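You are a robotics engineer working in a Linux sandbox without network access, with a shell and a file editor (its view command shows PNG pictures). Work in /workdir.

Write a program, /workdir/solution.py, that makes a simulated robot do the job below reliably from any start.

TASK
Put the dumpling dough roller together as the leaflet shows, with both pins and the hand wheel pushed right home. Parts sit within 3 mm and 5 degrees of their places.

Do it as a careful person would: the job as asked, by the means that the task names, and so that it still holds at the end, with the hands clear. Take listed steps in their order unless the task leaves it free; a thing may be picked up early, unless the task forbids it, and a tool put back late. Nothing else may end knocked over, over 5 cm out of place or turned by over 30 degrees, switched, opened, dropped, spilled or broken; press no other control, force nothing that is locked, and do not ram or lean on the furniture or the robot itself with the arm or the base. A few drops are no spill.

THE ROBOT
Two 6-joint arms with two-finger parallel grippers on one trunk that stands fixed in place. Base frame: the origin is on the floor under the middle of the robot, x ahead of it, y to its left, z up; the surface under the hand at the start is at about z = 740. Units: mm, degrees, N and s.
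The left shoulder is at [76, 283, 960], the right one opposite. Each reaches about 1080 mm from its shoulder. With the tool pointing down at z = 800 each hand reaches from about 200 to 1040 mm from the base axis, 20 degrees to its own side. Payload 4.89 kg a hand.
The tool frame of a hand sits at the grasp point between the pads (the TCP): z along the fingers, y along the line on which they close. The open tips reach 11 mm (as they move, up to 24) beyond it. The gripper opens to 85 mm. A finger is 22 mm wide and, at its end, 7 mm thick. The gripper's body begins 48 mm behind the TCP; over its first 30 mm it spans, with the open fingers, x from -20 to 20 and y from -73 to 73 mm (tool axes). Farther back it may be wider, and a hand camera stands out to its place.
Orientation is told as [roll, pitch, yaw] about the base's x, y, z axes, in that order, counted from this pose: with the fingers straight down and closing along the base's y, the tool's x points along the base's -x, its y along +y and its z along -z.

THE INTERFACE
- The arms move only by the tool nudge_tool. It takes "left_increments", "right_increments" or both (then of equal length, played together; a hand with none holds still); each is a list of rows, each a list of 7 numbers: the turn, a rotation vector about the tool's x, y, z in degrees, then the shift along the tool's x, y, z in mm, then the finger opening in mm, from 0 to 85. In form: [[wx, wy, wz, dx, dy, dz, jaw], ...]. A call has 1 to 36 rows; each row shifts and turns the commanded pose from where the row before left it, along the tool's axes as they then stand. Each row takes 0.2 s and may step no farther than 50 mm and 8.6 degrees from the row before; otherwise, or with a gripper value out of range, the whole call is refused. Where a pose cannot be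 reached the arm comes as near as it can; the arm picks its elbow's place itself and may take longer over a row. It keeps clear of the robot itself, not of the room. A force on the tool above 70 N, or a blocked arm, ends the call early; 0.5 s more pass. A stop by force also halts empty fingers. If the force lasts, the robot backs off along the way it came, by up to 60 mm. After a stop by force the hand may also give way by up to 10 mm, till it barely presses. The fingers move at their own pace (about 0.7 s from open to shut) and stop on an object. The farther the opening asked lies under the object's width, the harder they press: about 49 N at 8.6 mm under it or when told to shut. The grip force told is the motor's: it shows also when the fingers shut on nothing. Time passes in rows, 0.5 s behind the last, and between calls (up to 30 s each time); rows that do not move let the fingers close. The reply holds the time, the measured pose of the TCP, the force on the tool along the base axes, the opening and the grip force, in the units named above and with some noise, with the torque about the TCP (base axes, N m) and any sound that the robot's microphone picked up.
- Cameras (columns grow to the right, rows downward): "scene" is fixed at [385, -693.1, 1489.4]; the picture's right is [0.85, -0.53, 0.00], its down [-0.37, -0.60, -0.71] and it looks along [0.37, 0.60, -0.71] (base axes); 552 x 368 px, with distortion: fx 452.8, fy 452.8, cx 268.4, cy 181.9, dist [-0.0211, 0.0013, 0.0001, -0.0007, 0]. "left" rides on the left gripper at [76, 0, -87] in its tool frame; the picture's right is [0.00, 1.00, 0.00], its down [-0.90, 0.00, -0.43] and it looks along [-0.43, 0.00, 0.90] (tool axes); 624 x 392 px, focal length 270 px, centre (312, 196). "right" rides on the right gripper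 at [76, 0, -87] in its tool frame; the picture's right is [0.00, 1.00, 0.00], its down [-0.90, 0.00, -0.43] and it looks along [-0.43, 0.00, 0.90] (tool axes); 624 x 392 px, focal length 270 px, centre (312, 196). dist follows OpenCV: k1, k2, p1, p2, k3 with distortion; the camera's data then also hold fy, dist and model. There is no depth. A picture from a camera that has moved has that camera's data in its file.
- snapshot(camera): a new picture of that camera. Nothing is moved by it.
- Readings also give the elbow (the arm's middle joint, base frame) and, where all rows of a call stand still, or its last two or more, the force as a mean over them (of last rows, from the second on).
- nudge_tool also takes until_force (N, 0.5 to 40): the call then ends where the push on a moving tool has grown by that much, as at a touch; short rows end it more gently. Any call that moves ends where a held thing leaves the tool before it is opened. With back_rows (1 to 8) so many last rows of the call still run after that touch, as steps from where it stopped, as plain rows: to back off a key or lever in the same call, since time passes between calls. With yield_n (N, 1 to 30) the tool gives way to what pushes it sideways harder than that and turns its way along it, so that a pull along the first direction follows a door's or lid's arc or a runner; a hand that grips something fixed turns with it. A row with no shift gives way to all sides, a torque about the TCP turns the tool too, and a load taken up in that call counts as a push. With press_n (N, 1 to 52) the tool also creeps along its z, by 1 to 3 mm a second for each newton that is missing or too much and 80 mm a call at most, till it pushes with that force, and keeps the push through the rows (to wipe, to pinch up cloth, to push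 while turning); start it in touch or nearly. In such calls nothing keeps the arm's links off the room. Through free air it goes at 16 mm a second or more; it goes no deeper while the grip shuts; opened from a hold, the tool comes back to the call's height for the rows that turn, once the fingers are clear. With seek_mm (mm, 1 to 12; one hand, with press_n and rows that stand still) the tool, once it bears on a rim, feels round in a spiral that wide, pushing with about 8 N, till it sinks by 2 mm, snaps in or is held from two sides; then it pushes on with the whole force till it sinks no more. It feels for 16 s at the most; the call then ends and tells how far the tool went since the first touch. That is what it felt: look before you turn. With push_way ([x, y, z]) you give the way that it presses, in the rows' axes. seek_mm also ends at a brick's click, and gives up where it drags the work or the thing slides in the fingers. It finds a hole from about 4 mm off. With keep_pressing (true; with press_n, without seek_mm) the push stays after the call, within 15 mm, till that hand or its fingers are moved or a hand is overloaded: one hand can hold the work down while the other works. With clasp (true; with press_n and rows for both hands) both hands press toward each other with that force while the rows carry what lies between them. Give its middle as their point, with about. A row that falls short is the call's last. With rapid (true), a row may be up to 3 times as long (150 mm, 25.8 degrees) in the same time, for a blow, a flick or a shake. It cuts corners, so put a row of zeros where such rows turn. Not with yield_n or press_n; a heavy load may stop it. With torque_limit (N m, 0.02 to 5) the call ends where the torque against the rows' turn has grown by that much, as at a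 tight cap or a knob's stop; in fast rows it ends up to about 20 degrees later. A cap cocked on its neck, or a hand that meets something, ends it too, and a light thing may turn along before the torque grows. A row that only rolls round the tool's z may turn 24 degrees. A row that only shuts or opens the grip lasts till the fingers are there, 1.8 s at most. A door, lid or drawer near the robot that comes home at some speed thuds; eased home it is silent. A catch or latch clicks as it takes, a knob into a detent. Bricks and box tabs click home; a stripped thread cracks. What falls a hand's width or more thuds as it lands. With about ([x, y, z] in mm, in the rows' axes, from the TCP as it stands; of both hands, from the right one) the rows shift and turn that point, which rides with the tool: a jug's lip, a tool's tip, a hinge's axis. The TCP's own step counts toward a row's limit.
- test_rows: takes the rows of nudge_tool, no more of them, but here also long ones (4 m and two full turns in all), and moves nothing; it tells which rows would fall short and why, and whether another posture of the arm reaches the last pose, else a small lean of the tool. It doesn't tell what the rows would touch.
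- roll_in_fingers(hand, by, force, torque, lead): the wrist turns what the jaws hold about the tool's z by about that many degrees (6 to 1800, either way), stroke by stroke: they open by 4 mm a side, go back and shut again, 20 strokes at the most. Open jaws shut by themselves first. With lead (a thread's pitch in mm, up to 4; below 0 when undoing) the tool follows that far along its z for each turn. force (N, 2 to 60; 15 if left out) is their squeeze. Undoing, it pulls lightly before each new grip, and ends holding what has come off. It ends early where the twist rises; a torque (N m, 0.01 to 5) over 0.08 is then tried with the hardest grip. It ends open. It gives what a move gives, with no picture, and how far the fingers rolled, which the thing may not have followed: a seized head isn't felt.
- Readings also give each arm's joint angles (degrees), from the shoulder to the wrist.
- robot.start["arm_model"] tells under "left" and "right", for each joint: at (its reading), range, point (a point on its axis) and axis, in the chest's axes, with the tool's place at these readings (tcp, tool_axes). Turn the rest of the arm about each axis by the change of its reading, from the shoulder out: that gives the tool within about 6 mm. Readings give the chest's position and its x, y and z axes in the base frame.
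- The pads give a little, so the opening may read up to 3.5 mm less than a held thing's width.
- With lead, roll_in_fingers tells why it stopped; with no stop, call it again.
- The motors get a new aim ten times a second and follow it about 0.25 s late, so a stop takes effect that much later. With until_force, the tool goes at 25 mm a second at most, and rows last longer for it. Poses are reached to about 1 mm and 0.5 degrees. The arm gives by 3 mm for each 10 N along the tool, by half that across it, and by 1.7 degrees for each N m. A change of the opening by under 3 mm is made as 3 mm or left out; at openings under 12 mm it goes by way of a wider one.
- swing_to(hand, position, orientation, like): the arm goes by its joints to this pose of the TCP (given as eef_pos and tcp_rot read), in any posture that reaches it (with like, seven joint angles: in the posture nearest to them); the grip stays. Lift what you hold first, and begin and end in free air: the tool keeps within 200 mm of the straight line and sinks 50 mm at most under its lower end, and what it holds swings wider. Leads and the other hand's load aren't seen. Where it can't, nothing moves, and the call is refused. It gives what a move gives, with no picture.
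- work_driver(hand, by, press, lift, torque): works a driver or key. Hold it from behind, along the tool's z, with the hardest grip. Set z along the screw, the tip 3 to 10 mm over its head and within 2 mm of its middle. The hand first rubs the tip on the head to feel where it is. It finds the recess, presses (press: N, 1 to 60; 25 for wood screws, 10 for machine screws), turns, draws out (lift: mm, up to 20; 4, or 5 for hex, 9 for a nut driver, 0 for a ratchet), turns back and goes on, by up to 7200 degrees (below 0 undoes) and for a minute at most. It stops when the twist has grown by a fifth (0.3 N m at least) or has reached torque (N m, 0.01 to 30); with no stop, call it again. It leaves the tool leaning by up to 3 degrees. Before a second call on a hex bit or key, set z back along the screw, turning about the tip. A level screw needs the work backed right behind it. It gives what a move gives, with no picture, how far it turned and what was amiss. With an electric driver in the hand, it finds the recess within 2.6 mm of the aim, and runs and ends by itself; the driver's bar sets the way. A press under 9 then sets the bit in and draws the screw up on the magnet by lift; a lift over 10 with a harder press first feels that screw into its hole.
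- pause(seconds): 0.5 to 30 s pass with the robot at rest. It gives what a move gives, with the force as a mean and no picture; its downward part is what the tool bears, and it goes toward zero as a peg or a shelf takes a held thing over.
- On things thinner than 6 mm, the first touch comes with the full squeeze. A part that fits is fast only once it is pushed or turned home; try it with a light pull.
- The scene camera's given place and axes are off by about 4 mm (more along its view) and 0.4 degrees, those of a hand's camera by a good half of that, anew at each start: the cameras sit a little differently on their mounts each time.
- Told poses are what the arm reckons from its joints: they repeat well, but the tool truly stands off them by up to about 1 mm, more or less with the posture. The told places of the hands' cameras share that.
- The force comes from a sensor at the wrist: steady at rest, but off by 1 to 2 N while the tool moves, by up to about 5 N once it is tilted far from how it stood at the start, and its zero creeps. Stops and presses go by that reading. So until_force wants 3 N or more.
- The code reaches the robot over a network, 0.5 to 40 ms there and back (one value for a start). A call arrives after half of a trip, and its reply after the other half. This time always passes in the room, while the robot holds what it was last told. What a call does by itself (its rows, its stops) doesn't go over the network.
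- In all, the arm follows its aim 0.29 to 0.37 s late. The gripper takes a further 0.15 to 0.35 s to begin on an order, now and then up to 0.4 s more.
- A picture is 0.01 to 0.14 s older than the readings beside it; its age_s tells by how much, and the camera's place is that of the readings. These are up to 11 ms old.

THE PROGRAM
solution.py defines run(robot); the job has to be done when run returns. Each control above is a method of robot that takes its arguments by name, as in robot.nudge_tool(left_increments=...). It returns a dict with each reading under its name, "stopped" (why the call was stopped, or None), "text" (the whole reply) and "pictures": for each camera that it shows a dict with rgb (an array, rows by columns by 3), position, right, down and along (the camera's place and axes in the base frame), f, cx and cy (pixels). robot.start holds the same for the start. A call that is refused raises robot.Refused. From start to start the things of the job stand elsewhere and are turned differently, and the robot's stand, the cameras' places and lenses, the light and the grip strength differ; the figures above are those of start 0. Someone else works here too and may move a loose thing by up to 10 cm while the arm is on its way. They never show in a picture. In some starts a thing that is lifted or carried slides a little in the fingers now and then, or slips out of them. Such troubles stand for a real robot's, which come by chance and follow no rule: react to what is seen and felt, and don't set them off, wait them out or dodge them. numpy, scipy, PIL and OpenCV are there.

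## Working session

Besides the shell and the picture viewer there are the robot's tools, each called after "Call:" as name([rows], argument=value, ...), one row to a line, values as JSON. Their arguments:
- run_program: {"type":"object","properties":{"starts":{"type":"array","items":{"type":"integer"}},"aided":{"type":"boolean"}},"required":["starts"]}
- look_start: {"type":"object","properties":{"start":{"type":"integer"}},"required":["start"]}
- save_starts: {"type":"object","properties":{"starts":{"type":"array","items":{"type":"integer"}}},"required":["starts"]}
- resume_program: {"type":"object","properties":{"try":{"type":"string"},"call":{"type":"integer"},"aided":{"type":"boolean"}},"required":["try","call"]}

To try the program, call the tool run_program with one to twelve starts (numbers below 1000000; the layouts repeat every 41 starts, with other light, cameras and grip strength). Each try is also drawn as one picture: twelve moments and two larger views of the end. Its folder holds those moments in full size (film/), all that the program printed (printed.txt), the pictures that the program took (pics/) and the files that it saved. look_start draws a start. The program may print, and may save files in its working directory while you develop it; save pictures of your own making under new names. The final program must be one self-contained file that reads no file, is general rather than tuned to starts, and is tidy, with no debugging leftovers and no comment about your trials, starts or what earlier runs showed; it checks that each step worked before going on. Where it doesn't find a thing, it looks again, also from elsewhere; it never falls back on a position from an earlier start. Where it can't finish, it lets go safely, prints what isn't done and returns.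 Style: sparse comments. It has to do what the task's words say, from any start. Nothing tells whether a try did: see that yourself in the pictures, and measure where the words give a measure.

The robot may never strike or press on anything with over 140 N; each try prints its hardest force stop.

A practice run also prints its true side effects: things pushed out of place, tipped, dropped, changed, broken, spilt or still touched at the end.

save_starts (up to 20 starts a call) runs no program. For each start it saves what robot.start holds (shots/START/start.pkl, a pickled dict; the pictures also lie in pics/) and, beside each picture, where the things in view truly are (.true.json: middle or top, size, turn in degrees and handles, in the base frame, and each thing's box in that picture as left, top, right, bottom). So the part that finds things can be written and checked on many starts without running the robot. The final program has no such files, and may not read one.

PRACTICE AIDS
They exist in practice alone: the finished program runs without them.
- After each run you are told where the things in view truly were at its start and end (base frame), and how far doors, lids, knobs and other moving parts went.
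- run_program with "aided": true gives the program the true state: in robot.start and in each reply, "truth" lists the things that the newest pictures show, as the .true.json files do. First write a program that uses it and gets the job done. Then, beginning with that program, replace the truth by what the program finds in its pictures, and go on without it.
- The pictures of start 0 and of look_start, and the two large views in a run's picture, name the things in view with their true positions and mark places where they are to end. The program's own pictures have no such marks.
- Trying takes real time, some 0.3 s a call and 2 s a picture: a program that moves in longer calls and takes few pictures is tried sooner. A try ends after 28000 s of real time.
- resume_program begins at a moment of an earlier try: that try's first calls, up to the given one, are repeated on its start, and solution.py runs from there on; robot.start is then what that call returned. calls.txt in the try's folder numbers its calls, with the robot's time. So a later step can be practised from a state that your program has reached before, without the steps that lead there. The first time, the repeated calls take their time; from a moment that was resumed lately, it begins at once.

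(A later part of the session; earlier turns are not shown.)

```bash
cd /workdir; cat src/f_plan.py
```

```text
# ---------------------------------------------------------------- seats and grips

POST_TOP, POSTS_WIDTH, WHEEL_ON_SHAFT, HOVER = 146.7, 75.8, 85.0, 8.0
FURNITURE = ("leaflet", "left board", "right board")


class Seat:
    """Where a part ends in the frame's axes, the way it goes in, how deep, and how far short it may be let go."""

    def __init__(self, name, kind, at, way=-Z, depth=None, shorts=(0,)):
        self.name, self.kind, self.T, self.way, self.shorts = name, kind, pose(at), way, shorts
        self.depth = depth or POST_TOP - at[2] - SHAPES[kind].low[2]
        self.travel, self.part, self.entered = self.depth + HOVER, None, None

    def fitting(self, T):
        """The pose in the seat that is nearest to T."""
        if self.kind in SYMMETRIES:
            return min((self.T @ S for S in SYMMETRIES[self.kind]), key=lambda home: apart(home, T)[1])
        axis = Y if self.kind == "pin" else X
        return pose(self.T[:3, 3], (swing(T[:3, :3] @ axis, axis) @ T)[:3, :3])


def seats():
    def pair(name, kind, y, z, *args, **options):
        return [Seat(f"{name} on the {side} side", kind, (x, y, z), *args, **options) for side, x in (("gear", -56.2), ("wheel", 56.2))]

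    slides = (0, 4, 8, 12, 16, 20, 25)
    return [Seat("flour tray", "tray", (0, 0, 20)), *pair("low block", "low", 0, 63.7, shorts=slides),
            Seat("square-ended roller", "square", (0, 0, 71.2)), *pair("tall block", "tall", 0, 93.7, shorts=slides[:3]),
            Seat("plain roller", "plain", (0, 0, 115.2)), *pair("drilled block", "drilled", 0, 130.7, shorts=slides[:4]),
            *pair("pin", "pin", -9.4, 134.8, Y, 83, (0, 6, 12, 20, 28, 36)),
            Seat("green plate", "green", (0, 30.1, 109), shorts=slides[:3]),
            Seat("yellow plate", "yellow", (0, -30.1, 109), shorts=slides[:3]),
            Seat("hand wheel", "wheel", (WHEEL_ON_SHAFT, 0, 71.2), -X, 25.5, (0, 4, 8, 11, 13))]


def ways_round(kind):
    """The turns of a part that leave it right in its seat, each with a cost."""
    if kind in ("plain", "pin"):
        return [(turn(X if kind == "plain" else Y, a), 0) for a in range(-60, 61, 20)]
    if kind in ("square", "wheel"):
        return [(turn(X, a), 2.0 * (kind == "wheel" and a != 0)) for a in (0, 90, 180, 270)]
    return [(S, 0) for S in SYMMETRIES[kind]]


def upright(thing):
    """Renames the roll of a round part so that its z points up as far as its symmetry allows."""
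    if thing.kind in ("plain", "square", "pin"):
        rolls = [thing.T @ turn(Y if thing.kind == "pin" else X, a) for a in range(0, 360, 90 if thing.kind == "square" else 2)]
        thing.T = max(rolls, key=lambda T: T[2, 2])


def pulls(part):
    """Small turns, in its own axes, that the closing fingers can give a part: a leaning wheel is raised on its rim."""
    up = part.T[2, :3]
    slope = np.degrees(np.arcsin(min(1, abs(up[0]))))
    if part.kind != "wheel" or not 5 < slope < 80:
        return [np.eye(4)]
    foot = (7.4 if up[0] < 0 else -4.5) * X - 59.5 * unit(up * (0, 1, 1))
    hinge = unit(np.cross(X, up)) * np.sign(-up[0])
    return [pose(foot) @ turn(hinge, a) @ pose(-foot) for a in (0, 8, 12, 17) if a < slope + 2]


def deeper(width, opening):
    """The shift that keeps the finger tips in place when they open from a width."""
    return shift(z=tip_reach(width) - tip_reach(min(85, opening)))


def lean(axis, degrees, v):
    return turn(axis, degrees)[:3, :3] @ v


@functools.cache
def grips(kind):
    """Tool poses in the part's axes, with the part's width there and a cost."""
    found, half = [], SHAPES[kind].high

    def add(tips, closing, approach, width, cost):
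        for y in (closing, -closing):
            found.append((pose(tips - tip_reach(width) * approach, np.c_[np.cross(y, approach), y, approach]), width, cost))

    if kind in BLOCKS:
        for k, degrees in itertools.product(range(3), range(0, 360, 15)):
            closing, approach = np.eye(3)[k], lean(np.eye(3)[k], degrees, np.eye(3)[k - 1])
            surface = (half / np.maximum(np.abs(approach), 1e-6)).min()
            for depth, cost in ((17, 0.0), (12, 0.15), (9, 0.6)) if k == 0 else ((surface + 4, 0.3), (surface - 2, 0.8)):
                add((depth - surface) * approach, closing, approach, 2 * half[k], cost)
    elif kind in ("square", "plain"):
        for roll, tilt, x, depth in itertools.product(range(-75, 76, 15), (0, -15, 15, -30, 30), (0, -12, 12, -22, 24), (11, 6)):
            approach = lean(X, roll, lean(Y, tilt, -Z))
            add(depth * approach + (x - 3) * X, lean(X, roll, Y), approach, 42, (x / 14) ** 2 + (depth < 8))
    elif kind == "pin":
        spots = (-43, 9, 23.4, 0), (-43, 6, 23.4, 0.2), (-43, 3, 23.4, 1), (-34, 6, 23.4, 1.5), (-14, 4, 8, 4)
        for roll, tilt, (y, depth, width, cost) in itertools.product(range(-40, 41, 20), range(-60, 61, 15), spots):
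            approach = lean(Y, roll, lean(X, tilt, -Z))
            add(depth * approach + y * Y, lean(Y, roll, X), approach, width, cost)
    elif kind == "tray":
        for x, tilt, flip in itertools.product((0, -11, 11, -20, 20), (0, -10, 10), (1, -1)):
            add(np.array([x, 0, -3.0 * flip]), Y, lean(Y, tilt, -Z * flip), 57, abs(x) / 20)
        for roll, sign in itertools.product(range(30, 151, 15), (1, -1)):
            add(np.zeros(3), Y, lean(Y, sign * roll, -Z), 57, 3)
    elif kind == "wheel":
        for roll in (*range(-130, 131, 10), -136, 136, -142, 142, -148, 148):
            approach = lean(X, roll, -Z)
            for radius, cost in ((29, 0), (36, 0.3), (43, 0.8)):
                add(1.5 * X - radius * approach, X, approach, 12, cost + 0.2 * (abs(roll) > 145))
        for roll, tilt in itertools.product(range(0, 180, 30), (0, -25, 25, -50, 50)):
            approach = lean(X, roll, lean(Y, tilt, -X))
            add(np.array([39, 0, -43]) + 13 * approach, lean(X, roll, Y), approach, 17, 2.5)
        for roll in range(0, 180, 30):
            add(-5.7 * X, lean(X, roll, Y), X, 30, 2.5)
    else:
        for x, tilt in itertools.product((0, -18, 18, -30, 30), range(-75, 76, 15)):
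            add(np.array([x, 0, 59 - 22 * np.cos(np.radians(tilt))]), Y, lean(Y, tilt, -Z), 4, abs(x) / 40 + abs(tilt) / 100)
        for edge, tilt in itertools.product(((50, 0, 30), (-50, 0, 30), (50, 0, -40), (-50, 0, -40), (0, 0, -59)), (0, -30, 30)):
            inward = -np.sign(edge[0]) * X if edge[0] else Z
            add(edge + 20 * inward, Y, lean(Y, tilt, inward), 4, 1)
        # a plate that lies flat is pinched by a strip, with one finger in the window
        low, high = WINDOWS[kind]
        for (a, b), x, face, depth in itertools.product(((-59, low), (high, 59)), (0, -22, 22), (1, -1), (2.2, 0.5)):
            add(np.array([x, depth * face, (a + b) / 2]), Z, face * Y, b - a, 1 + abs(x) / 20 + 2 * (b > 0) + 3 * (depth < 2))
    return [np.array(column) for column in zip(*found)]


# ---------------------------------------------------------------- room to move

def nearest(shape, T, thing, limit):
    """The distance between a shape at T and a thing, or `limit` if it is at least that."""
    if np.linalg.norm(apply(T, shape.middle) - thing.middle) > shape.radius + thing.shape.radius + limit:
        return limit
    across = inv(T) @ thing.T
    for a, b, M in ((shape, thing.shape, across), (thing.shape, shape, inv(across))):
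        pts = apply(M, b.skin)
        pts = pts[((pts > a.low - limit) & (pts < a.high + limit)).all(1)]
        if len(pts):
            limit = min(limit, a.distance(pts).min())
    return limit


def has_room(shape, T, things, margin):
    return (apply(T, shape.corners)[:, 2].min() > TABLE + margin
            and all(nearest(shape, T, t, need) >= need for t in things for need in [margin + 3 * (t.kind == "leaflet")]))


def arm_has_room(arm, T, things, margin=12):
    if not np.isfinite(arm.chain.strain(T)) or T[1, 3] * arm.side < -340:
        return False
    q = arm.chain.joints(T)
    centres, radii = arm.chain.balls(q)
    return ((centres[:, 2] - radii).min() > TABLE + margin
            and all((t.shape.distance(apply(inv(t.T), centres)) - radii).min() > margin for t in things if t.shape.radius > 60)
            and all(t.shape.distance(arm.chain.upper_arm(q)).min() > UPPER_ARM_GUARD for t in things if t.kind == "arm"))


def line_is_free(arm, a, b, opening, things, margin, every=14):
    steps = np.linspace(0, 1, int(apart(a, b)[0] / every) + 2)
    return (all(has_room(hand_shape(opening), between(a, b, t), things, margin) for t in steps)
            and all(arm_has_room(arm, T, things) for T in (a, b)))


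def route(arm, goal, things, load=None):
    """Poses that lead up, across and down to the goal, or None. `load` is a shape and its pose in the hand."""
    bodies = [(hand_shape(opening), np.eye(4)) for opening in {round(arm.width), round(arm.jaw)}] + ([load] if load else [])

    def free(poses, easy_ends):
        for T in poses:
            away = min(np.linalg.norm(T[:3, 3] - end[:3, 3]) for end in easy_ends)
            margin = min(20, away / 6 - 2)
            if away > 8 and not (arm_has_room(arm, T, things) and all(has_room(s, T @ at, things, margin) for s, at in bodies)):
                return False
        return True

    def exits(T):
        rise = max(0, TABLE + 190 - min(apply(T @ at, s.corners)[:, 2].min() for s, at in bodies))
        inward = unit((arm.chain.base - T[:3, 3]) * (1, 1, 0))
        groups = [[(min(lead, rise) * Z, up * rise * Z + back * inward) for lead in ((0, 40) if back else (0,))]
                  for up, back in ((1, 0), (1, 40), (1, 90), (1, 160), (0.5, 0), (0.5, 60), (0.5, 160), (1.5, 100))]
        asides = [far * lean(Z, bend, inward) for far in (40, 80) for bend in range(0, 360, 45)]
        for legs in groups + [[(aside, aside + rise * Z) for aside in asides], [(0, 0)]]:
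            for corner, top in ((moved(T, a), moved(T, b)) for a, b in legs):
                way = [between(a, b, t) for a, b in ((T, corner), (corner, top))
                       for t in np.linspace(0, 1, int(apart(a, b)[0] / 25) + 2)[1:]]
                if arm.chain.strain(top) < arm.chain.strain(T) + 1.2 and free(way, [T]):
                    yield [corner, top] if apart(T, corner)[0] > 1 else [top]
                    break

    ends = arm.aim, goal
    if apart(*ends)[0] < 70 and apart(*ends)[1] < 30 and free([between(*ends, t) for t in (0.25, 0.5, 0.75)], ends):
        return [goal]
    outs, ins = (list(itertools.islice(exits(T), 3)) for T in ends)
    hubs = [[]] + [[shift(x, y * arm.side, z) @ DOWN] for z in (1020, 1120) for x, y in ((640, 200), (560, 50), (560, 400))]
    for hub, out, into in itertools.product(hubs, outs, ins):
        stops = [out[-1], *hub, into[-1]]
        across = [T for a, b in zip(stops, stops[1:]) for T in arm.sweep(a, b)]
        way = out + out[-1:] + across + into[::-1] + [goal]
        if free(across, ends) and arm.can_follow(way):
            return way
    return None


def unseen(marks, eye, things):
    """The share of the marks that the things hide from an eye."""
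    screens = [t for t in things if np.linalg.norm(t.middle - marks[0]) < t.shape.radius + 300]
    return np.any([t.shape.hides(apply(inv(t.T), eye), apply(inv(t.T), marks)) for t in screens], axis=0).mean()


def lookouts(arm, marks, side, things, rivals, spans):
    """Tool poses, best first, from which the camera sees the marks from about `side`, well clear of `rivals`."""
    poses, costs = [], []
    for azimuth, height, span in itertools.product(range(0, 360, 15), (15, 30, 45, 60, 75), spans):
        view = pose(marks.mean(0)) @ turn(Z, azimuth) @ turn(Y, height) @ shift(-span) @ turn(Y, 90)
        hidden = unseen(marks, view[:3, 3], things + rivals[:2])
        for roll in range(0, 360, 45) if hidden < 0.75 else ():
            poses.append(view @ turn(Z, roll) @ inv(CAMERA))
            costs.append(span / 130 - 3 * abs(view[:3, 2] @ side) + angle(poses[-1][:3, 2], -Z) / 80 + 5 * hidden)
    costs = np.array(costs) + arm.chain.strain(np.reshape(poses, (-1, 4, 4)))
    hand = hand_shape(arm.width)
    for k in np.argsort(costs)[:np.isfinite(costs).sum()]:
        if (arm_has_room(arm, poses[k], things + rivals, 30)
                and has_room(hand, poses[k], things, 25) and has_room(hand, poses[k], rivals, 45)):
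            yield poses[k]


# ---------------------------------------------------------------- choosing arms and grips

BACK_OFF = 45.0


def check_pick(arm, part, T, width, things):
    """The cost and the finger opening for taking (or setting down) a part with the tool at T, or None."""
    in_window = part.kind in WINDOWS and width > 20
    if not arm_has_room(arm, moved(T, 30 * Z), things):
        return None
    if not in_window and not line_is_free(arm, T, T @ shift(z=-30), width + 8, [part], 0.5):
        return None
    if in_window:
        tries = [(min(10, np.ptp(WINDOWS[part.kind]) - 7), -1.5, 0)]
    else:
        tries = (16, 2.5, 0), (10, 1.5, 0.7), (6, 0.7, 2.5)
    for spare, margin, cost in tries:
        if line_is_free(arm, T, T @ shift(z=-BACK_OFF), min(85, width + spare), things, margin):
            return cost, min(85, width + spare)
    return None


def check_seat(arm, seat, home, way, G, width, things):
    """The cost, how far short of home the part is let go, and the pose to withdraw to; or None."""
    hover = moved(home, -seat.travel * way)
    if not has_room(SHAPES[seat.kind], hover, [t for t in things if not t.built and t.kind != "frame"], 2):
        return None
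    for short in seat.shorts:
        part = Thing(seat.kind, moved(home, -short * way))
        T = part.T @ G
        if has_room(hand_shape(width + 5), T, things, 1.2):
            for back in (T @ shift(z=-BACK_OFF), moved(T, 60 * Z)):
                if (line_is_free(arm, T, back, width + 5, things, 1.0) and line_is_free(arm, T, back, width + 5, [part], 0.3)
                        and line_is_free(arm, T, hover @ G, width, things, 1.2)):
                    return short / 8, short, inv(T) @ back
            if not line_is_free(arm, hover @ G, hover @ G, width, things, 1.2):
                break
    return None


def spare_places(kind, things, top):
    """Poses in which a part can be laid on free table between the arms."""
    rests = {**RESTS, "wheel": [turn(Y, 11), turn(Y, 114)], "pin": [turn(X, -6)], "tray": [UPRIGHT, turn(Y, 87)]}.get(kind, [UPRIGHT])
    rests = {tuple((R @ S)[2].round(1)): R @ S for R in rests for S in SYMMETRIES.get(kind, [UPRIGHT])}.values()
    spots = np.array([(x, y, TABLE + 5) for x in range(420, 900, 25) for y in range(-400, 401, 25)], float)
    room = np.min([t.shape.distance(apply(inv(t.T), spots)) for t in things], axis=0)
    room = np.minimum(room, [cv2.pointPolygonTest(top.astype(np.float32), (x, y), True) for x, y, _ in spots]) - SHAPES[kind].radius
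    worth = np.where(room > 12, np.minimum(room, 70) - np.hypot(spots[:, 0] - 600, spots[:, 1]) / 6, -np.inf)
    places = []
    while len(places) < 3 and np.isfinite(worth.max()):
        places.append(spots[worth.argmax()])
        worth[np.linalg.norm(spots - places[-1], axis=1) < 130] = -np.inf
    return [shift(*p[:2]) @ turn(Z, yaw) @ resting(kind, rest) for p in places for yaw in range(0, 360, 30) for rest in rests]


def teeters(roller, board):
    """Whether a roller lies along an edge of the board, where a jolt would set it rolling."""
    T = inv(board.T) @ roller.T
    beyond = np.abs(T[:2, 3]) - board.shape.high[:2]
    return abs(beyond.max()) < 8 and abs(T[beyond.argmax(), 0]) < 0.35


def meeting_places(things):
    """Poses in the air, over the emptiest table between the arms, at which a plate can pass from hand to hand."""
    spots = np.array([(x, y, TABLE + 130) for x in (520, 580, 640, 700) for y in range(-240, 241, 40)], float)
    room = np.min([t.shape.distance(apply(inv(t.T), spots)) for t in things if t.shape.high[2] > 50], axis=0)
    worth = np.minimum(room, 170) - np.hypot(spots[:, 0] - 620, spots[:, 1]) / 4
    facings = turn(X, -45), turn(X, 45), turn(Z, 90) @ turn(Y, 45)
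    return [pose(spots[worth.argmax()] + up * Z) @ turn(Z, yaw) @ facing @ turn(Y, roll)
            for up in (0, 70) for yaw in (-30, 0, 30) for facing in facings for roll in (0, 90, -90, 180)]


class Move:
    """One carry with this arm and grip: to a seat, or (with `short` None) to the table or to the grip that comes `then`."""

    def __init__(self, arm, G, width, opening, pull=np.eye(4), target=None, short=None, back=None):
        self.arm, self.G, self.width, self.opening, self.pull = arm, G, width, opening, pull
        self.target, self.short, self.back, self.then = target, short, back, None


def plan(arms, part, seat, home, way, things, top, failed=()):
    """The cheapest chain of carries that takes the part to its seat: its cost and its first move.

    Approaches that are like the `failed` ones, each an arm and a tool pose, cost more.
    """
    G, widths, grip_costs = grips(part.kind)
    things, holder, in_air = [t for t in things if t is not part], [arm for arm in arms if arm.load is part], part.kind in WINDOWS
    if holder:
        G, widths, grip_costs = np.r_[G, [inv(holder[0].hold)]], np.r_[widths, holder[0].grip.width], np.r_[grip_costs, 0]
    turns, ends = pulls(part), ways_round(part.kind)
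    places = meeting_places(things) if in_air else spare_places(part.kind, things, top)
    states = np.array([part.T @ S for S in turns] + [home @ S for S, _ in ends] + places)
    starts, goals, relays = slice(len(turns)), slice(len(turns), len(turns) + len(ends)), slice(len(turns) + len(ends), None)
    tools = states[:, None] @ G
    tilt = np.degrees(np.arccos(np.clip(-tools[..., 2, 2], -1, 1)))
    lowest = np.stack([(tools[:, g, 2, :3] @ hand_shape(w + 6).corners.T).min(1) for g, w in enumerate(widths)], 1) + tools[..., 2, 3]
    base = np.where((lowest > TABLE + 0.7 - 2.2 * in_air) & (tilt < 100), (tilt / 45) ** 2 + grip_costs / 2, np.inf)
    base[starts] += np.arange(len(turns))[:, None] * (1 + 1.5 * grip_costs)
    base[goals] += np.array([c for _, c in ends])[:, None] + 20 * (in_air & (widths > 20))
    away = tools @ shift(z=-BACK_OFF)
    away[goals] = tools[goals] - pose(seat.travel * way) + np.eye(4)
    costs = np.array([base + np.maximum(arm.chain.strain(tools), arm.chain.strain(away)) for arm in arms])
    if in_air:
        tips = G[:, :3, 3] + 20 * G[:, :3, 2]
        crowded = (np.linalg.norm(tips[:, None] - tips, axis=2) < 62) | (G[:, :3, 2] @ G[:, :3, 2].T > 0.1)
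        for a, arm in enumerate(arms):
            costs[a, relays][tools[relays, :, 1, 2] * arm.side > -0.3] = np.inf
    for arm, T in failed:
        costs[arms.index(arm)] += 6 / (1 + (np.abs(away - T) / (0.3, 0.3, 0.3, 10)).max((2, 3)))
    checked = {}
    if holder:
        cell = arms.index(holder[0]), 0, len(G) - 1
        costs[:, starts], costs[1 - cell[0], :, -1] = np.inf, np.inf
        costs[cell], checked[cell] = 0, (0, None)
        costs[cell[0], goals, -1] += [apart(holder[0].pose, T)[1] / 90 * (apart(holder[0].pose, T)[0] < 200) for T in tools[goals, -1]]

    def regrip(ahead):
        """From the cost ahead of each arm, place and grip, the cost of arriving there with each arm and grip."""
        if not in_air:
            return np.broadcast_to(ahead.min((0, 2))[:, None], ahead.shape) + 5
        usable = np.isfinite(ahead).any((0, 1))
        return (ahead[::-1, :, None][..., usable] + np.where(crowded[:, usable], np.inf, 0)).min(3, initial=np.inf) + 8

    while len(checked) < 2500:
        onward, values = [costs[:, goals].min(1)], []
        while len(values) < 2 and places and (costs[:, starts].min(1) + np.array(onward)).min() > 5 * len(onward):
            values.append(costs[:, relays] + regrip(costs[:, relays] + onward[-1][:, None]))
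            onward.append(values[-1].min(1))
        totals = costs[:, starts].min(1) + np.array(onward)
        hops, a, g = np.unravel_index(totals.argmin(), totals.shape)
        if not np.isfinite(totals.min()):
            break
        chain = [(a, costs[a, starts, g].argmin(), g)]
        for level in range(hops - 1, -1, -1):
            s = relays.start + values[level][a, :, g].argmin()
            chain.append((a, s, g))
            ahead = costs[:, s] + onward[level]
            if in_air:
                ahead[a], ahead[:, crowded[g]] = np.inf, np.inf
            a, g = np.unravel_index(ahead.argmin(), ahead.shape)
            chain.append((a, s, g))
        chain.append((a, goals.start + costs[a, goals, g].argmin(), g))
        fresh = [cell for cell in chain[-1:] + chain[:-1] if cell not in checked]
        if not fresh:
            (a, s, g), end = chain[:2]
            plan.chain = " ".join(f"{arms[a].hand[0]}{tilt[s, g]:.0f}" for a, s, g in chain)  #DEV
            move = Move(arms[a], G[g], widths[g], checked[a, s, g][1], turns[s], states[end[1]], *(() if hops else checked[end][1:]))
            if hops and in_air:
                a, s, g = chain[2]
                move.then = Move(arms[a], G[g], widths[g], checked[a, s, g][1])
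            return totals.min(), move
        a, s, g = cell = fresh[0]
        if s < starts.stop:
            wide = widths[g] + 2 * apart(tools[s, g], tools[0, g])[0]
            checked[cell] = check_pick(arms[a], part, tools[s, g] @ deeper(widths[g], wide), wide, things)
        elif s < goals.stop:
            checked[cell] = check_seat(arms[a], seat, states[s], way, G[g], widths[g], things)
        else:
            checked[cell] = check_pick(arms[a], Thing(part.kind, states[s]), tools[s, g], widths[g], things)
        costs[cell] += checked[cell][0] if checked[cell] else np.inf
    return np.inf, None


def pushes(arms, part, home, way, short, things):
    """Ways to push a part home with the finger tips, best first: the arm, its opening, and its pose with the part home."""
    opening, reach = {"wheel": (16, 10.5), "pin": (0, 54.5)}.get(part.kind, (0, part.shape.high[2]))
    hand, things, tries = hand_shape(opening), [t for t in things if t is not part], []
    for roll, tilt, flip in itertools.product(range(0, 360, 15), (0, 15, 30, 45, 60, 70, 78, 90, 102, 115), (1, -1)):
        closing = lean(way, roll, unit(np.cross(way, X + 0.3 * Y + 0.1 * Z)) if abs(way[2]) > 0.7 else np.cross(way, Z))
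        approach = lean(closing, tilt, way)
        x = flip * np.cross(closing, approach)
        tip = home[:3, 3] - reach * way - 11 * np.sign(np.round(x @ way, 3)) * x + 4 * (tilt > 85) * approach
        tries.append(pose(tip - tip_reach(opening) * approach, np.c_[x, flip * closing, approach]))
    tries = np.array(tries)
    costs = np.array([arm.chain.strain(tries) for arm in arms]) + 3 * (1 + tries[:, 2, 2]) + 6 * np.maximum(-tries[:, :3, 2] @ way + 0.1, 0)
    seated = Thing(part.kind, home)
    for a, k in zip(*np.unravel_index(np.argsort(costs, None)[:np.isfinite(costs).sum()], costs.shape)):
        overlap = nearest(hand, tries[k], seated, 0.0)
        T = moved(tries[k], 1.1 * min(overlap + 0.8, 0) * way)
        start = moved(T, -(short + 7) * way)
        if (overlap > (-9 if part.kind == "pin" else -1) and line_is_free(arms[a], start, moved(T, 3 * way), opening, things, 1.0)
                and line_is_free(arms[a], start, start @ shift(z=-BACK_OFF), opening, things + [part], 2.0)):
            yield arms[a], opening, T


def shoves(arms, part, things, top):
    """Ways to slide a part into the open under the shut finger tips, best first: the arm, its pose on the part, and the shift."""
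    things, corners, options = [t for t in things if t is not part], apply(part.T, part.shape.corners), []
    walls = np.vstack([apply(t.T, t.shape.skin) for t in things])
    walls, needs = walls[walls[:, 2] > corners[:, 2].min() + 4, :2], [nearest(part.shape, part.T, t, 3) - 3 for t in things]
    plumb = part.T[:3, 3] + np.outer(np.arange(90, -30, -1), Z)
    spot = plumb[np.maximum(part.shape.distance(apply(inv(part.T), plumb)), 1).argmin()]
    for way in (lean(Z, bearing, X) for bearing in range(0, 360, 15)):
        for far in range(10, 121, 10):
            T = moved(part.T, far * way + 2 * Z)
            if any(nearest(part.shape, T, t, 1) < need for t, need in zip(things, needs)):
                break
            room = min(np.linalg.norm(walls - T[:2, 3], axis=1).min(),
                       cv2.pointPolygonTest(top.astype(np.float32), tuple(T[:2, 3]), True) - 30)
            if far >= 30:
                options.append((far / 8 + np.hypot(T[0, 3] - 620, T[1, 3]) / 12 - min(room - part.shape.radius, 45), far * way))
    tools = np.array([pose(spot) @ turn(Z, bearing) @ turn(Y, tilt) @ turn(Z, roll) @ DOWN @ shift(z=-tip_reach(0) - tilt / 5)
                      for tilt in (0, 20, 40) for bearing in range(0, 360 if tilt else 1, 45)
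                      for roll in range(0, 360, 45 if tilt else 15)])
    costs = np.array([arm.chain.strain(tools) for arm in arms]) + 6 * (1 + tools[:, 2, 2])
    ranked = zip(*np.unravel_index(np.argsort(costs, None)[:np.isfinite(costs).sum()], costs.shape))
    usable = [(arms[a], tools[k]) for a, k in ranked if line_is_free(arms[a], tools[k], tools[k] @ shift(z=-BACK_OFF), 0, things, 1.5, 25)]
    for _, by in sorted(options, key=lambda option: option[0]):
        for arm, T in usable[:40]:
            if (line_is_free(arm, T, moved(T, by), 0, things, 1.5)
                    and line_is_free(arm, moved(T, by), moved(T, by + 40 * Z), 0, things, 1.5)):
                yield arm, T, by
                break


def awkwardness(arms, F, things, top):
    """What it would cost to fit each part but the blocks with the frame standing at F."""
    things, costs = [Thing("frame", F)] + [t for t in things if t.kind != "frame"], []
    for seat in seats():
        for part in [t for t in things if t.kind == seat.kind and not t.built][:1]:
            if seat.kind not in BLOCKS:
                costs.append(min(40, plan(arms, part, seat, F @ seat.T, F[:3, :3] @ seat.way, things, top)[0]))
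            things.remove(part)
        things.append(Thing(seat.kind, F @ seat.T))
        things[-1].built = True
    return np.array(costs)


def drags(arms, frame, things):
    """Better places for the frame, likeliest first, each with an arm and the tool poses that drag it there."""
    things, places = [t for t in things if t is not frame], []
    for dx, dy, yaw in itertools.product(range(-180, 21, 20), range(-120, 121, 20), range(-105, 106, 15)):
        T = moved(frame.T, (dx, dy, 0)) @ turn(Z, yaw)
        cost = np.hypot(dx, dy) / 80 + abs(yaw) / 60 + max(0, T[0, 3] - 740) / 25 + abs(T[1, 3]) / 120 + 6 * max(0, T[0, 0] - 0.2)
        places.append((cost, T))
    holds = [shift(x, 0, 124) @ turn(Y, tilt) @ turn(Z, flip) @ DOWN @ shift(z=-tip_reach(POSTS_WIDTH))
             for x in (-56.2, 56.2) for tilt in (0, -15, 15, -30, 30) for flip in (0, 180)]
    gaps, offered = [nearest(frame.shape, frame.T, t, 60) - 2 for t in things], []
    for _, goal in sorted(places, key=lambda place: place[0])[:400]:
        if any(np.all(np.less(apart(goal, T), (45, 25))) for T in offered):
            continue
        way = np.array([between(frame.T, goal, t) for t in np.linspace(0, 1, 9)])
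        if not all(nearest(frame.shape, T, t, need) >= need for T, wish in zip(way[::-1], [50] + [20] * 7)
                   for t, now in zip(things, gaps) for need in [min(now, 20 if t.kind in FURNITURE else wish)]):
            continue
        options = [(arm.chain.strain(way @ G).max() + angle(G[:3, 2], -Z) / 30
                    - ((way[0] @ G - way[0]) * (goal - way[0]))[:2, 3].sum() / 6000, arm, way @ G) for arm in arms for G in holds]
        for cost, arm, tools in sorted(options, key=lambda option: option[0]):
            if np.isfinite(cost) and check_pick(arm, frame, tools[0], POSTS_WIDTH, things) and all(
                    line_is_free(arm, T, T @ shift(z=-BACK_OFF), 85, things, 12, 45) for T in tools[1:]):
                offered.append(goal)
                yield goal, arm, tools
                break
```

```bash
cd /workdir; cat src/g_bench.py src/d_arm.py; cat /tmp/t62.py; cat dev/ed.py; cat dev/env.py
```

```text
# ---------------------------------------------------------------- knowing the bench

SURVEY = [(470, 440, 0, 0), (680, 620, -90, 0), (740, 470, 0, 15), (640, 330, 90, 0),
          (660, 30, 90, 0), (740, 160, -10, 15), (680, 340, -90, 0), (450, 130, 0, 0)]
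DETOURS = ((0, 0, 0), (-30, -70, 25), (-40, 60, -25))
GROUPS = (["wheel", "green", "yellow"], 2 * list(BLOCKS), ["square", "plain", "tray"], ["pin", "pin"])
SPANS = (190, 240, 300, 380)
ON_TABLE, BY_FRAME = (1.5, 1.5, 0.6, 1, 1, 2), (1.5, 1.5, 1, 0.15, 0.15, 0.5)


class Trouble(Exception):
    """A step did not go as planned."""


class Bench:
    """The two arms and what is known of the things before them."""

    def __init__(self, robot):
        self.arms = [Arm(robot, hand) for hand in HANDS]
        self.things, self.top, self.seen_frame, self.seats = [], None, None, seats()
        self.tours, self.second_looks, self.failed = 0, 0, []

    @property
    def frame(self):
        return next(t for t in self.things if t.kind == "frame")

    def besides(self, *things):
        return [t for t in self.things if t not in things]

    def other(self, arm):
        return self.arms[arm is self.arms[0]]

    def way_to(self, arm, goal):
        return route(arm, goal, self.besides(arm.load) + self.other(arm).bodies(), arm.load and (arm.load.shape, arm.hold))

    def follow(self, arm, way):
        arm.trail = [arm.aim, *way], self.other(arm).pose
        return arm.go(*way, step=30 if arm.load else 45)

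    def reach(self, arm, goal):
        """Sends the arm to the goal if it can get there."""
        way = self.way_to(arm, goal)
        return way is not None and self.follow(arm, way)

    def travel(self, arm, goal, way=None):
        way = way or self.way_to(arm, goal)
        if way is None:
            self.failed.append((arm, goal))
            raise Trouble("no free way for the arm")
        if not self.follow(arm, way):
            note("travel stopped", arm.stopped, arm.pose, arm.force)  #DEV
            raise Trouble("the arm was stopped on its way")

    def retrace(self, arm):
        """Goes back the way that the arm came, if neither arm has left its place since."""
        way, rival = arm.trail
        return apart(arm.aim, way[-1])[0] < 20 and apart(self.other(arm).pose, rival)[0] < 40 and self.follow(arm, way[-2::-1])

    def park(self, arm, alone=False):
        """Takes the arm out of the way. A part that it holds is kept low over the place that it came from."""
        home = arm.rest if arm.load else shift(450, 520 * arm.side, 1060) @ DOWN
        for attempt in range(6):
            if apart(arm.aim, home)[0] < 20:
                return
            way = self.way_to(arm, home)
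            if way:
                return self.travel(arm, home, way)
            note("  backing out", arm.hand)  #DEV
            if attempt == 1 and not alone:
                self.park(self.other(arm), True)
            elif attempt or not (arm.trail and self.retrace(arm)):
                arm.go(moved(arm.aim, 30 * (Z if arm.load or attempt > 3 else -arm.aim[:3, 2])), until_force=10, step=10)
        self.travel(arm, home)

    def tour(self):
        """Pictures of the whole bench from above, by each hand that is free; each tour has other viewpoints."""
        pictures, (dx, dy, dyaw) = [], DETOURS[self.tours % len(DETOURS)]
        self.tours += 1
        for arm in self.arms:
            if arm.load:
                continue
            other = self.other(arm)
            self.park(other)
            for k, (x, y, yaw, pitch) in enumerate(SURVEY):
                T = (shift(x + dx, (y + dy) * arm.side, 1130) @ turn(Z, (yaw + dyaw) * arm.side) @ turn(Y, -pitch)
                     @ DOWN @ pose(-CAMERA[:3, 3]))
                if not np.isfinite(arm.chain.strain(T)):
                    continue
                if other.load:
                    if not (has_room(hand_shape(85), T, other.bodies(), 45) and self.reach(arm, T)):
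                        continue
                elif arm.aim[2, 3] < 1020 or k == 0:
                    self.travel(arm, T)
                else:
                    arm.go(*arm.sweep(arm.aim, T), jaw=85)
                pictures.append(self.look(arm) if other.load else arm.look())
        return pictures

    def move_frame(self, T):
        change = shift(*T[:2, 3], TABLE) @ turn(Z, heading(T[:2, 0])) @ inv(self.frame.T)
        for thing in [self.frame] + [t for t in self.things if t.built]:
            thing.T = change @ thing.T

    def missing(self, kinds):
        return [kind for kind, n in Counter(kinds).items() for _ in range(n - sum(t.kind == kind for t in self.things))]

    def belied(self, thing, pictures):
        """Whether new pictures show that a thing has gone; if it has not, its pose is refreshed."""
        others, again = self.besides(thing), Thing(thing.kind, thing.T)
        if sum(p.shows(apply(thing.T, thing.shape.inside), others).mean() for p in pictures
               if np.linalg.norm(p.T[:3, 3] - thing.middle) < 520) < 1.5:
            return False
        settle(again, pictures, others)
        if again.score < 0.85 * thing.score or apart(thing.T, again.T)[0] > 3: note("  again", thing.kind, thing.score, again.score, *apart(thing.T, again.T))  #DEV
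        if again.score < 0.8 * thing.score:
            return True
        if thing is self.frame:
            self.move_frame(again.T)
        else:
            thing.T = again.T
        return False

    def find_furniture(self, pictures):
        """Finds the leaflet's stand, the frame and both boards; adds more pictures where these do not do."""
        for _ in DETOURS:
            volume, fixed = Volume(pictures), []
            for kinds in (["stand"], ["frame"], ["board", "board"]):
                fixed += find(kinds, volume, fixed)
            if len(fixed) == 4:
                break
            pictures += self.tour()
        else:
            raise Trouble("the frame, the boards and the leaflet are not all to be seen")
        fit(fixed, pictures, [], FLAT, (6, 5, 4, 3, 2.5, 2, 2), slack=0.4, calibrate=True)
        fixed[0].kind, fixed[0].shape = "leaflet", SHAPES["leaflet"]
        fixed[2:] = [Thing(f"{hand} board", shift(*b.T[:2, 3], TABLE) @ turn(Z, heading(b.T[:2, 0]) % 180 - 180))
                     for hand, b in zip(HANDS, sorted(fixed[2:], key=lambda b: -b.T[1, 3]))]
        self.things, self.top = fixed, volume.top

    def survey(self):
        """Looks over the bench and finds whatever is not known, or is no longer where it was."""
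        pictures, first = self.tour(), not self.things
        if first:
            self.find_furniture(pictures)
        else:
            loads = [arm.load for arm in self.arms]
            self.things = [t for t in self.things if t.built or t in loads or t.shape.radius > 110 or not self.belied(t, pictures)]
            if self.belied(self.frame, pictures):
                others = [t for t in self.besides(self.frame) if not t.built]
                for frame in find(["frame"], Volume(pictures, others, self.top), others, 0.3):
                    self.move_frame(frame.T)
        for groups in (GROUPS[:-1], GROUPS) * first:
            volume = Volume(pictures, self.things, self.top)
            for kinds in filter(None, map(self.missing, groups)):
                self.things += find(kinds, volume, self.things)
        for kinds in filter(None, map(self.missing, GROUPS)):
            alike = [t for t in self.things if t.kind == "leaflet" or COLOURS[t.kind] in map(COLOURS.get, kinds)]
            self.things += find(kinds, Volume(pictures, alike, self.top, 34), self.things, fallen=True)
        if first:
            fit(self.things, pictures, [], [FLAT if t.shape.radius > 110 else (3,) * 6 for t in self.things], (2.5, 2, 2, 2),
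                slack=0.4, calibrate=True)
            for arm in self.arms:
                arm.calibrated = True
        note("survey", *[f"{t.kind} {t.score:.2f}" for t in self.things if t.score], self.missing(sum(GROUPS, [])))  #DEV

    def look(self, arm):
        picture = arm.look()
        picture.clear &= ~picture.cover([(t.shape, t.T) for t in self.other(arm).bodies()], 3)
        return picture

    def post(self, arm, part, marks, side, busy=(), spans=SPANS, avoid=()):
        """Sends the arm where it can watch marks on a part while the other tool passes through the `busy` poses.

        It looks from about `side`, and from no direction that it is to `avoid`.
        """
        other = self.other(arm)
        rivals = [t for T in (other.pose, *busy) for t in other.bodies(T)]
        views = lookouts(arm, marks, side, self.besides(part), rivals, spans)
        for T in itertools.islice((T for T in views if all(angle((T @ CAMERA)[:3, 2], way) > 35 for way in avoid)), 6):
            if self.reach(arm, T):
                note("  posted", apply(T, CAMERA[:3, 3]) - marks.mean(0), side)  #DEV
                return True
        return False

    def watch(self, part, marks, side, spans=SPANS, avoid=()):
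        """Posts a free hand, the nearer one if it can, with the other out of the way."""
        for arm in sorted(self.arms, key=lambda arm: np.linalg.norm(arm.pose[:3, 3] - marks[0])):
            if not arm.load:
                self.park(self.other(arm))
                if self.post(arm, part, marks, side, (), spans, avoid):
                    return arm
        raise Trouble(f"the {part.kind} part cannot be looked at")

    def sight(self, thing, pictures, spread, axes=None):
        """Fits the thing to close pictures and tells how well it is borne out."""
        others, axes = self.besides(thing), pose(thing.middle) if axes is None else axes
        expected = align(thing, pictures, others, spread, axes)
        fit([thing], pictures, others, spread, (2.5, 2, 1.5, 1.5), [axes], [expected])
        return judge(thing, pictures, others)

    def sight_loose(self, part, picture):
        """Like `sight`, for a part that lies free; the wheel may have rolled a little."""
        score = self.sight(part, [picture], ON_TABLE)
        if part.kind == "wheel":
            before, part.T = part.T, part.T @ best_roll(part, [picture], self.besides(part), -43)
            rolled = self.sight(part, [picture], ON_TABLE)
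            if rolled > score + 0.05:
                return rolled
            part.T = before
        return score

    def sees_frame(self, arm):
        c = apply(inv(arm.pose @ CAMERA) @ self.frame.T, self.frame.shape.sparse)
        share = (np.abs(c[:, :2]) < c[:, 2:] * (1.1, 0.7)).all(1).mean()
        note("  share", share)  #DEV
        return share > 0.35

    def measure(self, part, pictures, spread, axes):
        """Fits a part and the frame together and gives the part's score. `seen_frame` is where the first picture has the frame."""
        others, frames = self.besides(self.frame, part), []
        for picture in pictures:
            frames.append(Thing("frame", self.frame.T))
            search(frames[-1], [picture], others + [part], np.array((2, 2, 1, 0.1, 0.1, 0.6)))
            fit(frames[-1:], [picture], others + [part], BY_FRAME, (2.5, 2), expected=[self.frame.T])
            picture.error = inv(picture.T) @ frames[0].T @ inv(frames[-1].T) @ picture.T
        frame = frames[0]
        expected = [self.frame.T, align(part, pictures, others + [frame], spread, axes)]
        fit([frame, part], pictures, others, [BY_FRAME, spread], (2.5, 2, 1.5, 1.5, 1.5), [pose(frame.middle), axes], expected,
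            [0.7, 1.5][:len(pictures)])
        score = judge(part, pictures, others + [frame])
        if max(judge(frame, [p], others + [part]) for p in pictures) < 0.44:
            note("  no frame", *[judge(frame, [p], others + [part]) for p in pictures])  #DEV
            raise Trouble("the frame is not where it was")
        if np.any(np.greater(apart(frame.T, self.frame.T), (3, 1))):
            note("  FRAME MOVED", inv(self.frame.T) @ frame.T)  #DEV
            self.move_frame(frame.T)
        self.seen_frame = frame.T
        return score


class Arm:
    """One arm. `aim` is where its tool stands when nothing pushes on it; rows are reckoned from there."""

    def __init__(self, robot, hand):
        self.robot, self.hand = robot, hand
        self.side = 1 if hand == "left" else -1
        self.chain = Chain(np.add(robot.start["chest position"], (60, 420 * self.side, 0)))
        self.mount, self.skew, self.calibrated = np.eye(4), np.eye(4), False
        self.tone = table_tone(robot.start["pictures"][hand]["rgb"])
        self.read(robot.start)
        self.aim, self.jaw = self.pose, 85.0
        self.load, self.hold, self.grip, self.rest, self.trail = None, None, None, None, None

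    def read(self, reply):
        def get(name):
            return np.array(reply[f"{self.hand}_{name}"], float)

        self.told = pose(get("eef_pos"), Rotation.from_euler("xyz", get("tcp_rot"), degrees=True).as_matrix()) @ DOWN
        self.pose = self.told @ self.skew
        self.force, self.width, self.stopped = get("wrist_force"), float(get("width")), reply["stopped"]
        self.stopped = self.stopped or "out of reach" in reply["text"]
        for line in reply["text"].split("\n"):  #DEV
            if line.startswith("heard"): note("  TEXT", line[:200])  #DEV

    def look(self):
        """Takes a picture; from then on the tool's pose is reckoned as that picture has it."""
        picture = Picture(self.robot.snapshot(camera=self.hand)["pictures"][self.hand], self)
        self.skew = inv(self.told) @ picture.tool
        self.aim, self.pose = self.aim @ inv(self.pose) @ picture.tool, picture.tool
        if self.load:
            self.load.T = self.pose @ self.hold
        return picture

    def bodies(self, T=None):
        """The hand and the arm as things, with the tool at T or where it is."""
        T = self.pose if T is None else T
        found, q = [Thing("hand", T, hand_shape(self.width))], self.chain.joints(T)
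        if np.isfinite(q).all():
            centres, radii = self.chain.balls(q)
            ball = unit(np.delete(box(*[(-1, 0, 1)] * 3), 13, axis=0))
            limbs = [np.vstack([centres[k] + radii[k] * ball for k in ends]) for ends in ((0, 7), (8, 11), (12, 15), (16, 17))]
            limbs.append(np.vstack([end + UPPER_ARM_GUARD * ball for end in self.chain.upper_arm(q)[[0, -1]]]))
            found.append(Thing("arm", np.eye(4), Shape(limbs, spacing=40.0)))
        return found

    def rows(self, track):
        return {f"{self.hand}_increments": [np.r_[np.roll(untwist(inv(a) @ b), 3), self.jaw].tolist() for a, b in zip(track, track[1:])]}

    def can_follow(self, poses):
        try:
            return "fall short" not in self.robot.test_rows(**self.rows([self.aim] + poses[::-(len(poses) // 36 + 1)][::-1]))["text"]
        except self.robot.Refused:
            return False

    def go(self, *poses, jaw=None, step=45.0, rest=1, free=True, **options):
        """Moves along straight lines through the poses. False where the move was stopped or fell short."""
        self.jaw = float(np.clip(self.jaw if jaw is None else jaw, 0, 85))
        track = [self.aim]
        for goal in poses:
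            start = track[-1]
            mm, degrees = apart(start, goal)
            n = int(max(mm / step, degrees / min(8.0, step / 3))) + 1
            track += [between(start, goal, (k + 1) / n) for k in range(n)]
        if poses and apart(*track[-2:])[0] > 15:
            track.insert(-1, between(*track[-2:], 0.75))
        track += track[-1:] * rest
        for k in range(0, len(track) - 1, 36):
            part = track[k:k + 37]
            self.read(self.robot.nudge_tool(**self.rows(part), **options))
            mm, degrees = apart(part[-1], self.pose)
            if self.stopped or free and (mm > 15 or degrees > 6):
                self.aim = self.pose
                return False
        self.aim = track[-1]
        if free:
            self.aim = between(self.aim, self.pose, 0.5 if mm < 1.5 and degrees < 1 else 1)
        return True

    def feel(self, way, width):
        """Presses lightly along `way` and feels round for the opening."""
        self.read(self.robot.nudge_tool(**self.rows([self.aim] * 3), press_n=8, seek_mm=width, push_way=(way @ self.pose[:3, :3]).tolist()))
        self.aim = self.pose

    def sweep(self, start, goal):
        """The poses on the way that turns every joint evenly."""
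        a, b = self.chain.joints(start), self.chain.joints(goal)
        if not np.isfinite(a + b).all():
            return [between(start, goal, t) for t in np.linspace(0, 1, 12)[1:]]
        n = int(max(apart(start, goal)[0] / 36, np.abs(a - b).max() / 7, apart(start, goal)[1] / 7)) + 1
        return [self.chain.tool(q) for q in np.linspace(a, b, n + 1)[1:-1]] + [goal]
exec(open('/workdir/dev/env.py').read())
L=loadlog('036_start103'); S=states('036_start103'); st=[s for s in S if s['name'].startswith('hand')][0]
job=revive(st,Fake(L[0][2])); job.move_frame(shift(783,-42,TABLE)@turn(Z,43)); seat=job.seats[-1]; seat.T=shift(WHEEL_ON_SHAFT,0,71.2)
w=[t for t in job.things if t.kind=='wheel'][0]
for a in job.arms: a.aim=a.pose=shift(450,520*a.side,1060)@DOWN
print(RESTS['wheel'][0][:3,:3],[ (t.kind,untwist(t.T)[[0,1,5]]) for t in job.things if t.shape.radius>110],job.top)
k=int(sys.argv[1])
for (x,y) in ((995,-371),(1030,-440),(965,-400))[:]:
  for yaw in (0,90,180,270)[k::2]:
    w.T=shift(x,y)@turn(Z,yaw)@resting('wheel',turn(Y,-90)); t=time.time()
    c,m=plan(job.arms,w,seat,job.frame.T@seat.T,job.frame.T[:3,:3]@seat.way,job.things,job.top)
    print(x,y,'handle at',apply(w.T,np.array([40,0,-43.])).round(),round(c,1),m and plan.chain,round(time.time()-t),'s',flush=True)
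    if not m:
        for arm,T,by in itertools.islice(shoves(job.arms,w,job.things,job.top),2): print('    shove',arm.hand,T[:3,3],angle(T[:3,2],-Z),by)
def sub(p,*pairs):
    p='/workdir/src/'+p; s=open(p).read()
    for a,b in zip(pairs[::2],pairs[1::2]):
        assert s.count(a)==1,(p,a,s.count(a)); s=s.replace(a,b)
    open(p,'w').write(s)
def swap(p,start,end,new):
    p='/workdir/src/'+p; s=open(p).read(); i=s.index(start); j=s.index(end,i) if end else len(s)
    open(p,'w').write(s[:i]+new+s[j:])
import os; os.environ['OMP_NUM_THREADS']=os.environ['OPENBLAS_NUM_THREADS']='1'
import sys,glob,pickle,time,json
sys.path.insert(0,'/workdir/dev')
for _f in sorted(glob.glob('/workdir/src/*.py')): exec(compile(open(_f).read(),_f,'exec'))
from mont import mont
from truth import truth,KN
np.set_printoptions(precision=2,suppress=True,linewidth=170)
def rundir(run): return sorted(glob.glob(f'/workdir/runs/{run}'))[-1]
def loadlog(run):
    d=rundir(run); out=[]
    with open(d+'/log.pkl','rb') as f:
        while True:
            try: out.append(pickle.load(f))
            except EOFError: break
    files=[f for f in sorted(glob.glob(d+'/pics/*.png'),key=lambda f:int(f.split('/')[-1].split('_')[0])) if '/000_' not in f]
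    files=files[len(files)-sum(len(r['pictures']) for n,k,r in out[1:]):]
    for n,kw,rep in out:
        for c,p in rep['pictures'].items():
            p['file']=f'{d}/pics/000_{c}.png' if n=='start' else files.pop(0)
    return out
def withrgb(p): return dict(p,rgb=cv2.imread(p['file'])[...,::-1].copy())
class Fake:
    def __init__(s,start): s.start=dict(start,pictures={c:withrgb(start['pictures'][c]) if c in start['pictures'] and os.path.exists(start['pictures'][c]['file']) else dict(rgb=np.zeros((240,8,3),np.uint8)) for c in HANDS})
def loadpics(run,first=0,last=None,arms=None):
    L=loadlog(run); arms=arms or {h:Arm(Fake(L[0][2]),h) for h in HANDS}; P=[]; k=0
    for n,kw,rep in L[1:]:
        if n=='snapshot':
            (h,p),=rep['pictures'].items()
            if k>=first and (last is None or k<last): P.append(Picture(withrgb(p),arms[h])); P[-1].file=p['file']; P[-1].eef=arms[h].pose
            k+=1
        elif 'left_width' in rep:
            for a in arms.values(): a.read(rep)
    return arms,P
def draw(p,things,k=2,crop=None,gamma=.7,col=(255,0,255)):
    im=cv2.resize((255*(cv2.imread(p.file)/255.)**gamma).astype(np.uint8),None,fx=k,fy=k,interpolation=cv2.INTER_CUBIC)
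    for t in things:
        s=p.edges(t,[o for o in things if o is not t])
        if s is None: continue
        for u,n in zip(s[1],s[2]):
            d=n[::-1]*(1,-1)*.6
            cv2.line(im,tuple(((u-d+.5)*k*8-4).astype(int)),tuple(((u+d+.5)*k*8-4).astype(int)),col,1,cv2.LINE_AA,3)
    return im if crop is None else im[int(crop[1]*k):int(crop[3]*k),int(crop[0]*k):int(crop[2]*k)]
PAL={'table':(60,110,60),'board':(130,70,70),'brass':(0,200,255),'wood':(30,80,150),'red':(0,0,255),'green':(0,255,0),'pale':(255,255,255),'dark':(200,0,200)}
def classes(p): return (np.clip(sum(p.maps[c][...,None]/255.*np.array(v) for c,v in PAL.items()),0,255)*(.3+.7*(p.clear>0))[...,None]).astype(np.uint8)
def world(s):
    arms,P=loadpics(f'012_start{s}'); P=P[1:9]+P[10:]
    th,m,er,top=pickle.load(open(f'/workdir/dev/world{s}.pkl','rb'))
    for h in HANDS: arms[h].mount=m[h]
    for p,e in zip(P,er): p.error=e
    return arms,P,[Thing(*t) for t in th],top
def around(P,T,at,n=3,w=60):
    probe=Thing('low',pose(at)); out=[]
    for p in best_views(probe,P,[],n):
        u=np.clip(p.project(np.array(at,float)),w,(624-w,392-w)).astype(int); c=(u[0]-w,u[1]-w,u[0]+w,u[1]+w)
        out.append(draw(p,T,3,c))
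    return out
def states(run):
    out=[]
    with open(rundir(run)+'/states.pkl','rb') as f:
        while True:
            try: out.append(pickle.load(f))
            except EOFError: break
    return out
def revive(st,start):
    job=Job.__new__(Job); job.things=[]; job.top=st['top']; job.seats=seats(); job.tours=1; job.second_looks=0; job.failed=[]; job.seen_frame=None; job.arms=[Arm(start,h) for h in HANDS]
    for d in st['things']: t=Thing(d['kind'],d['T']); vars(t).update(d); job.things.append(t)
    for a,d in zip(job.arms,st['arms']): vars(a).update(d); a.load=None if d['load'] is None else job.things[d['load']]; a.grip=d.get('grip') and Move(**{k:v for k,v in dict(d['grip'],arm=a).items() if k!='then'})
    for s,i in zip(job.seats,st['seats']): s.part=None if i is None else job.things[i]
    return job
def note(*a): str(a[0]).strip()=='TEXT' or print(*[untwist(v).round(1) if isinstance(v,np.ndarray) and v.shape==(4,4) else round(v,2) if isinstance(v,float) else v for v in a])
def scene(run,name,pics):
    """job at the last state called name; pictures by number p (as in notes)"""
    L=loadlog(run); S=states(run); st=S[name] if isinstance(name,int) else [s for s in S if s['name'].startswith(name)][-1]; job=revive(st,Fake(L[0][2])); P={}; k=0
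    for n,kw,rep in L[1:]:
        if n=='snapshot':
            k+=1; (h,p),=rep['pictures'].items()
            if k in pics: P[k]=Picture(withrgb(p),job.arms[HANDS.index(h)]); P[k].file=p['file']; P[k].truth=rep.get('truth'); P[k].told_eef=P[k].arm.told
        elif 'left_width' in rep:
            for a in job.arms: a.read(rep)
    return job,[P[k] for k in pics]
def picks(run,kinds):
    """(job, part, picture) for each pick of these kinds"""
    import re
    d=rundir(run); lines=open(d+'/notes.txt').read().split('\n'); S=states(run); L=loadlog(run); out=[]
    snaps=[i for i,(n,kw,rep) in enumerate(L) if n=='snapshot']
    for a,b in zip(lines,lines[1:]):
        m=re.search(r'^c(\d+) .* at \[([^\]]*)\]',a); n=re.search(r' p(\d+) t\d+   pick ([-\d.]+)',b)
        if not(m and n) or float(n[2])<.5: continue
        st=[s for s in S if s['call']==int(m[1])][-1]; job=revive(st,Fake(L[0][2])); at=np.array(m[2].split(),float)
        part=min(job.things,key=lambda t:np.linalg.norm(t.T[:3,3]-at))
        if part.kind not in kinds: continue
        i=snaps[int(n[1])-1]
        rep=[r for _,_,r in L[:i] if 'left_width' in r][-1]
        for arm in job.arms: arm.read(rep)
        (h,p),=L[i][2]['pictures'].items(); P=Picture(withrgb(p),job.arms[HANDS.index(h)]); P.file=p['file']; P.n=int(n[1])
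        out.append((job,part,P))
    return out
def drops(run):
    """for each survey after a DROPPED/LEFT: (job before, part kind, pictures, truth list)"""
    import re
    d=rundir(run); lines=open(d+'/notes.txt').read().split('\n'); S=states(run); L=loadlog(run); out=[]
    snaps=[i for i,(n,kw,rep) in enumerate(L) if n=='snapshot']
    for i,l in enumerate(lines):
        if 'DROPPED' in l or 'left the tool' in l:
            c,p0=int(l.split()[0][1:]),int(l.split()[1][1:]); nxt=[x for x in lines[i:] if ' survey ' in x]
            if not nxt: continue
            p1=int(nxt[0].split()[1][1:]); si=max(k for k,s in enumerate(S) if s['call']<c)
            out.append((si,list(range(p0+1,p1+1)),l))
    return out
def refind(run,si,pp):
    job,P=scene(run,si,pp); part=[a.load for a in job.arms if a.load][0]; job.things.remove(part)
    for a in job.arms: a.load=None
    job.tour=lambda: P; known=list(job.things); t=time.time(); job.survey()
    return job,P,part.kind,[t for t in job.things if t not in known],time.time()-t
```

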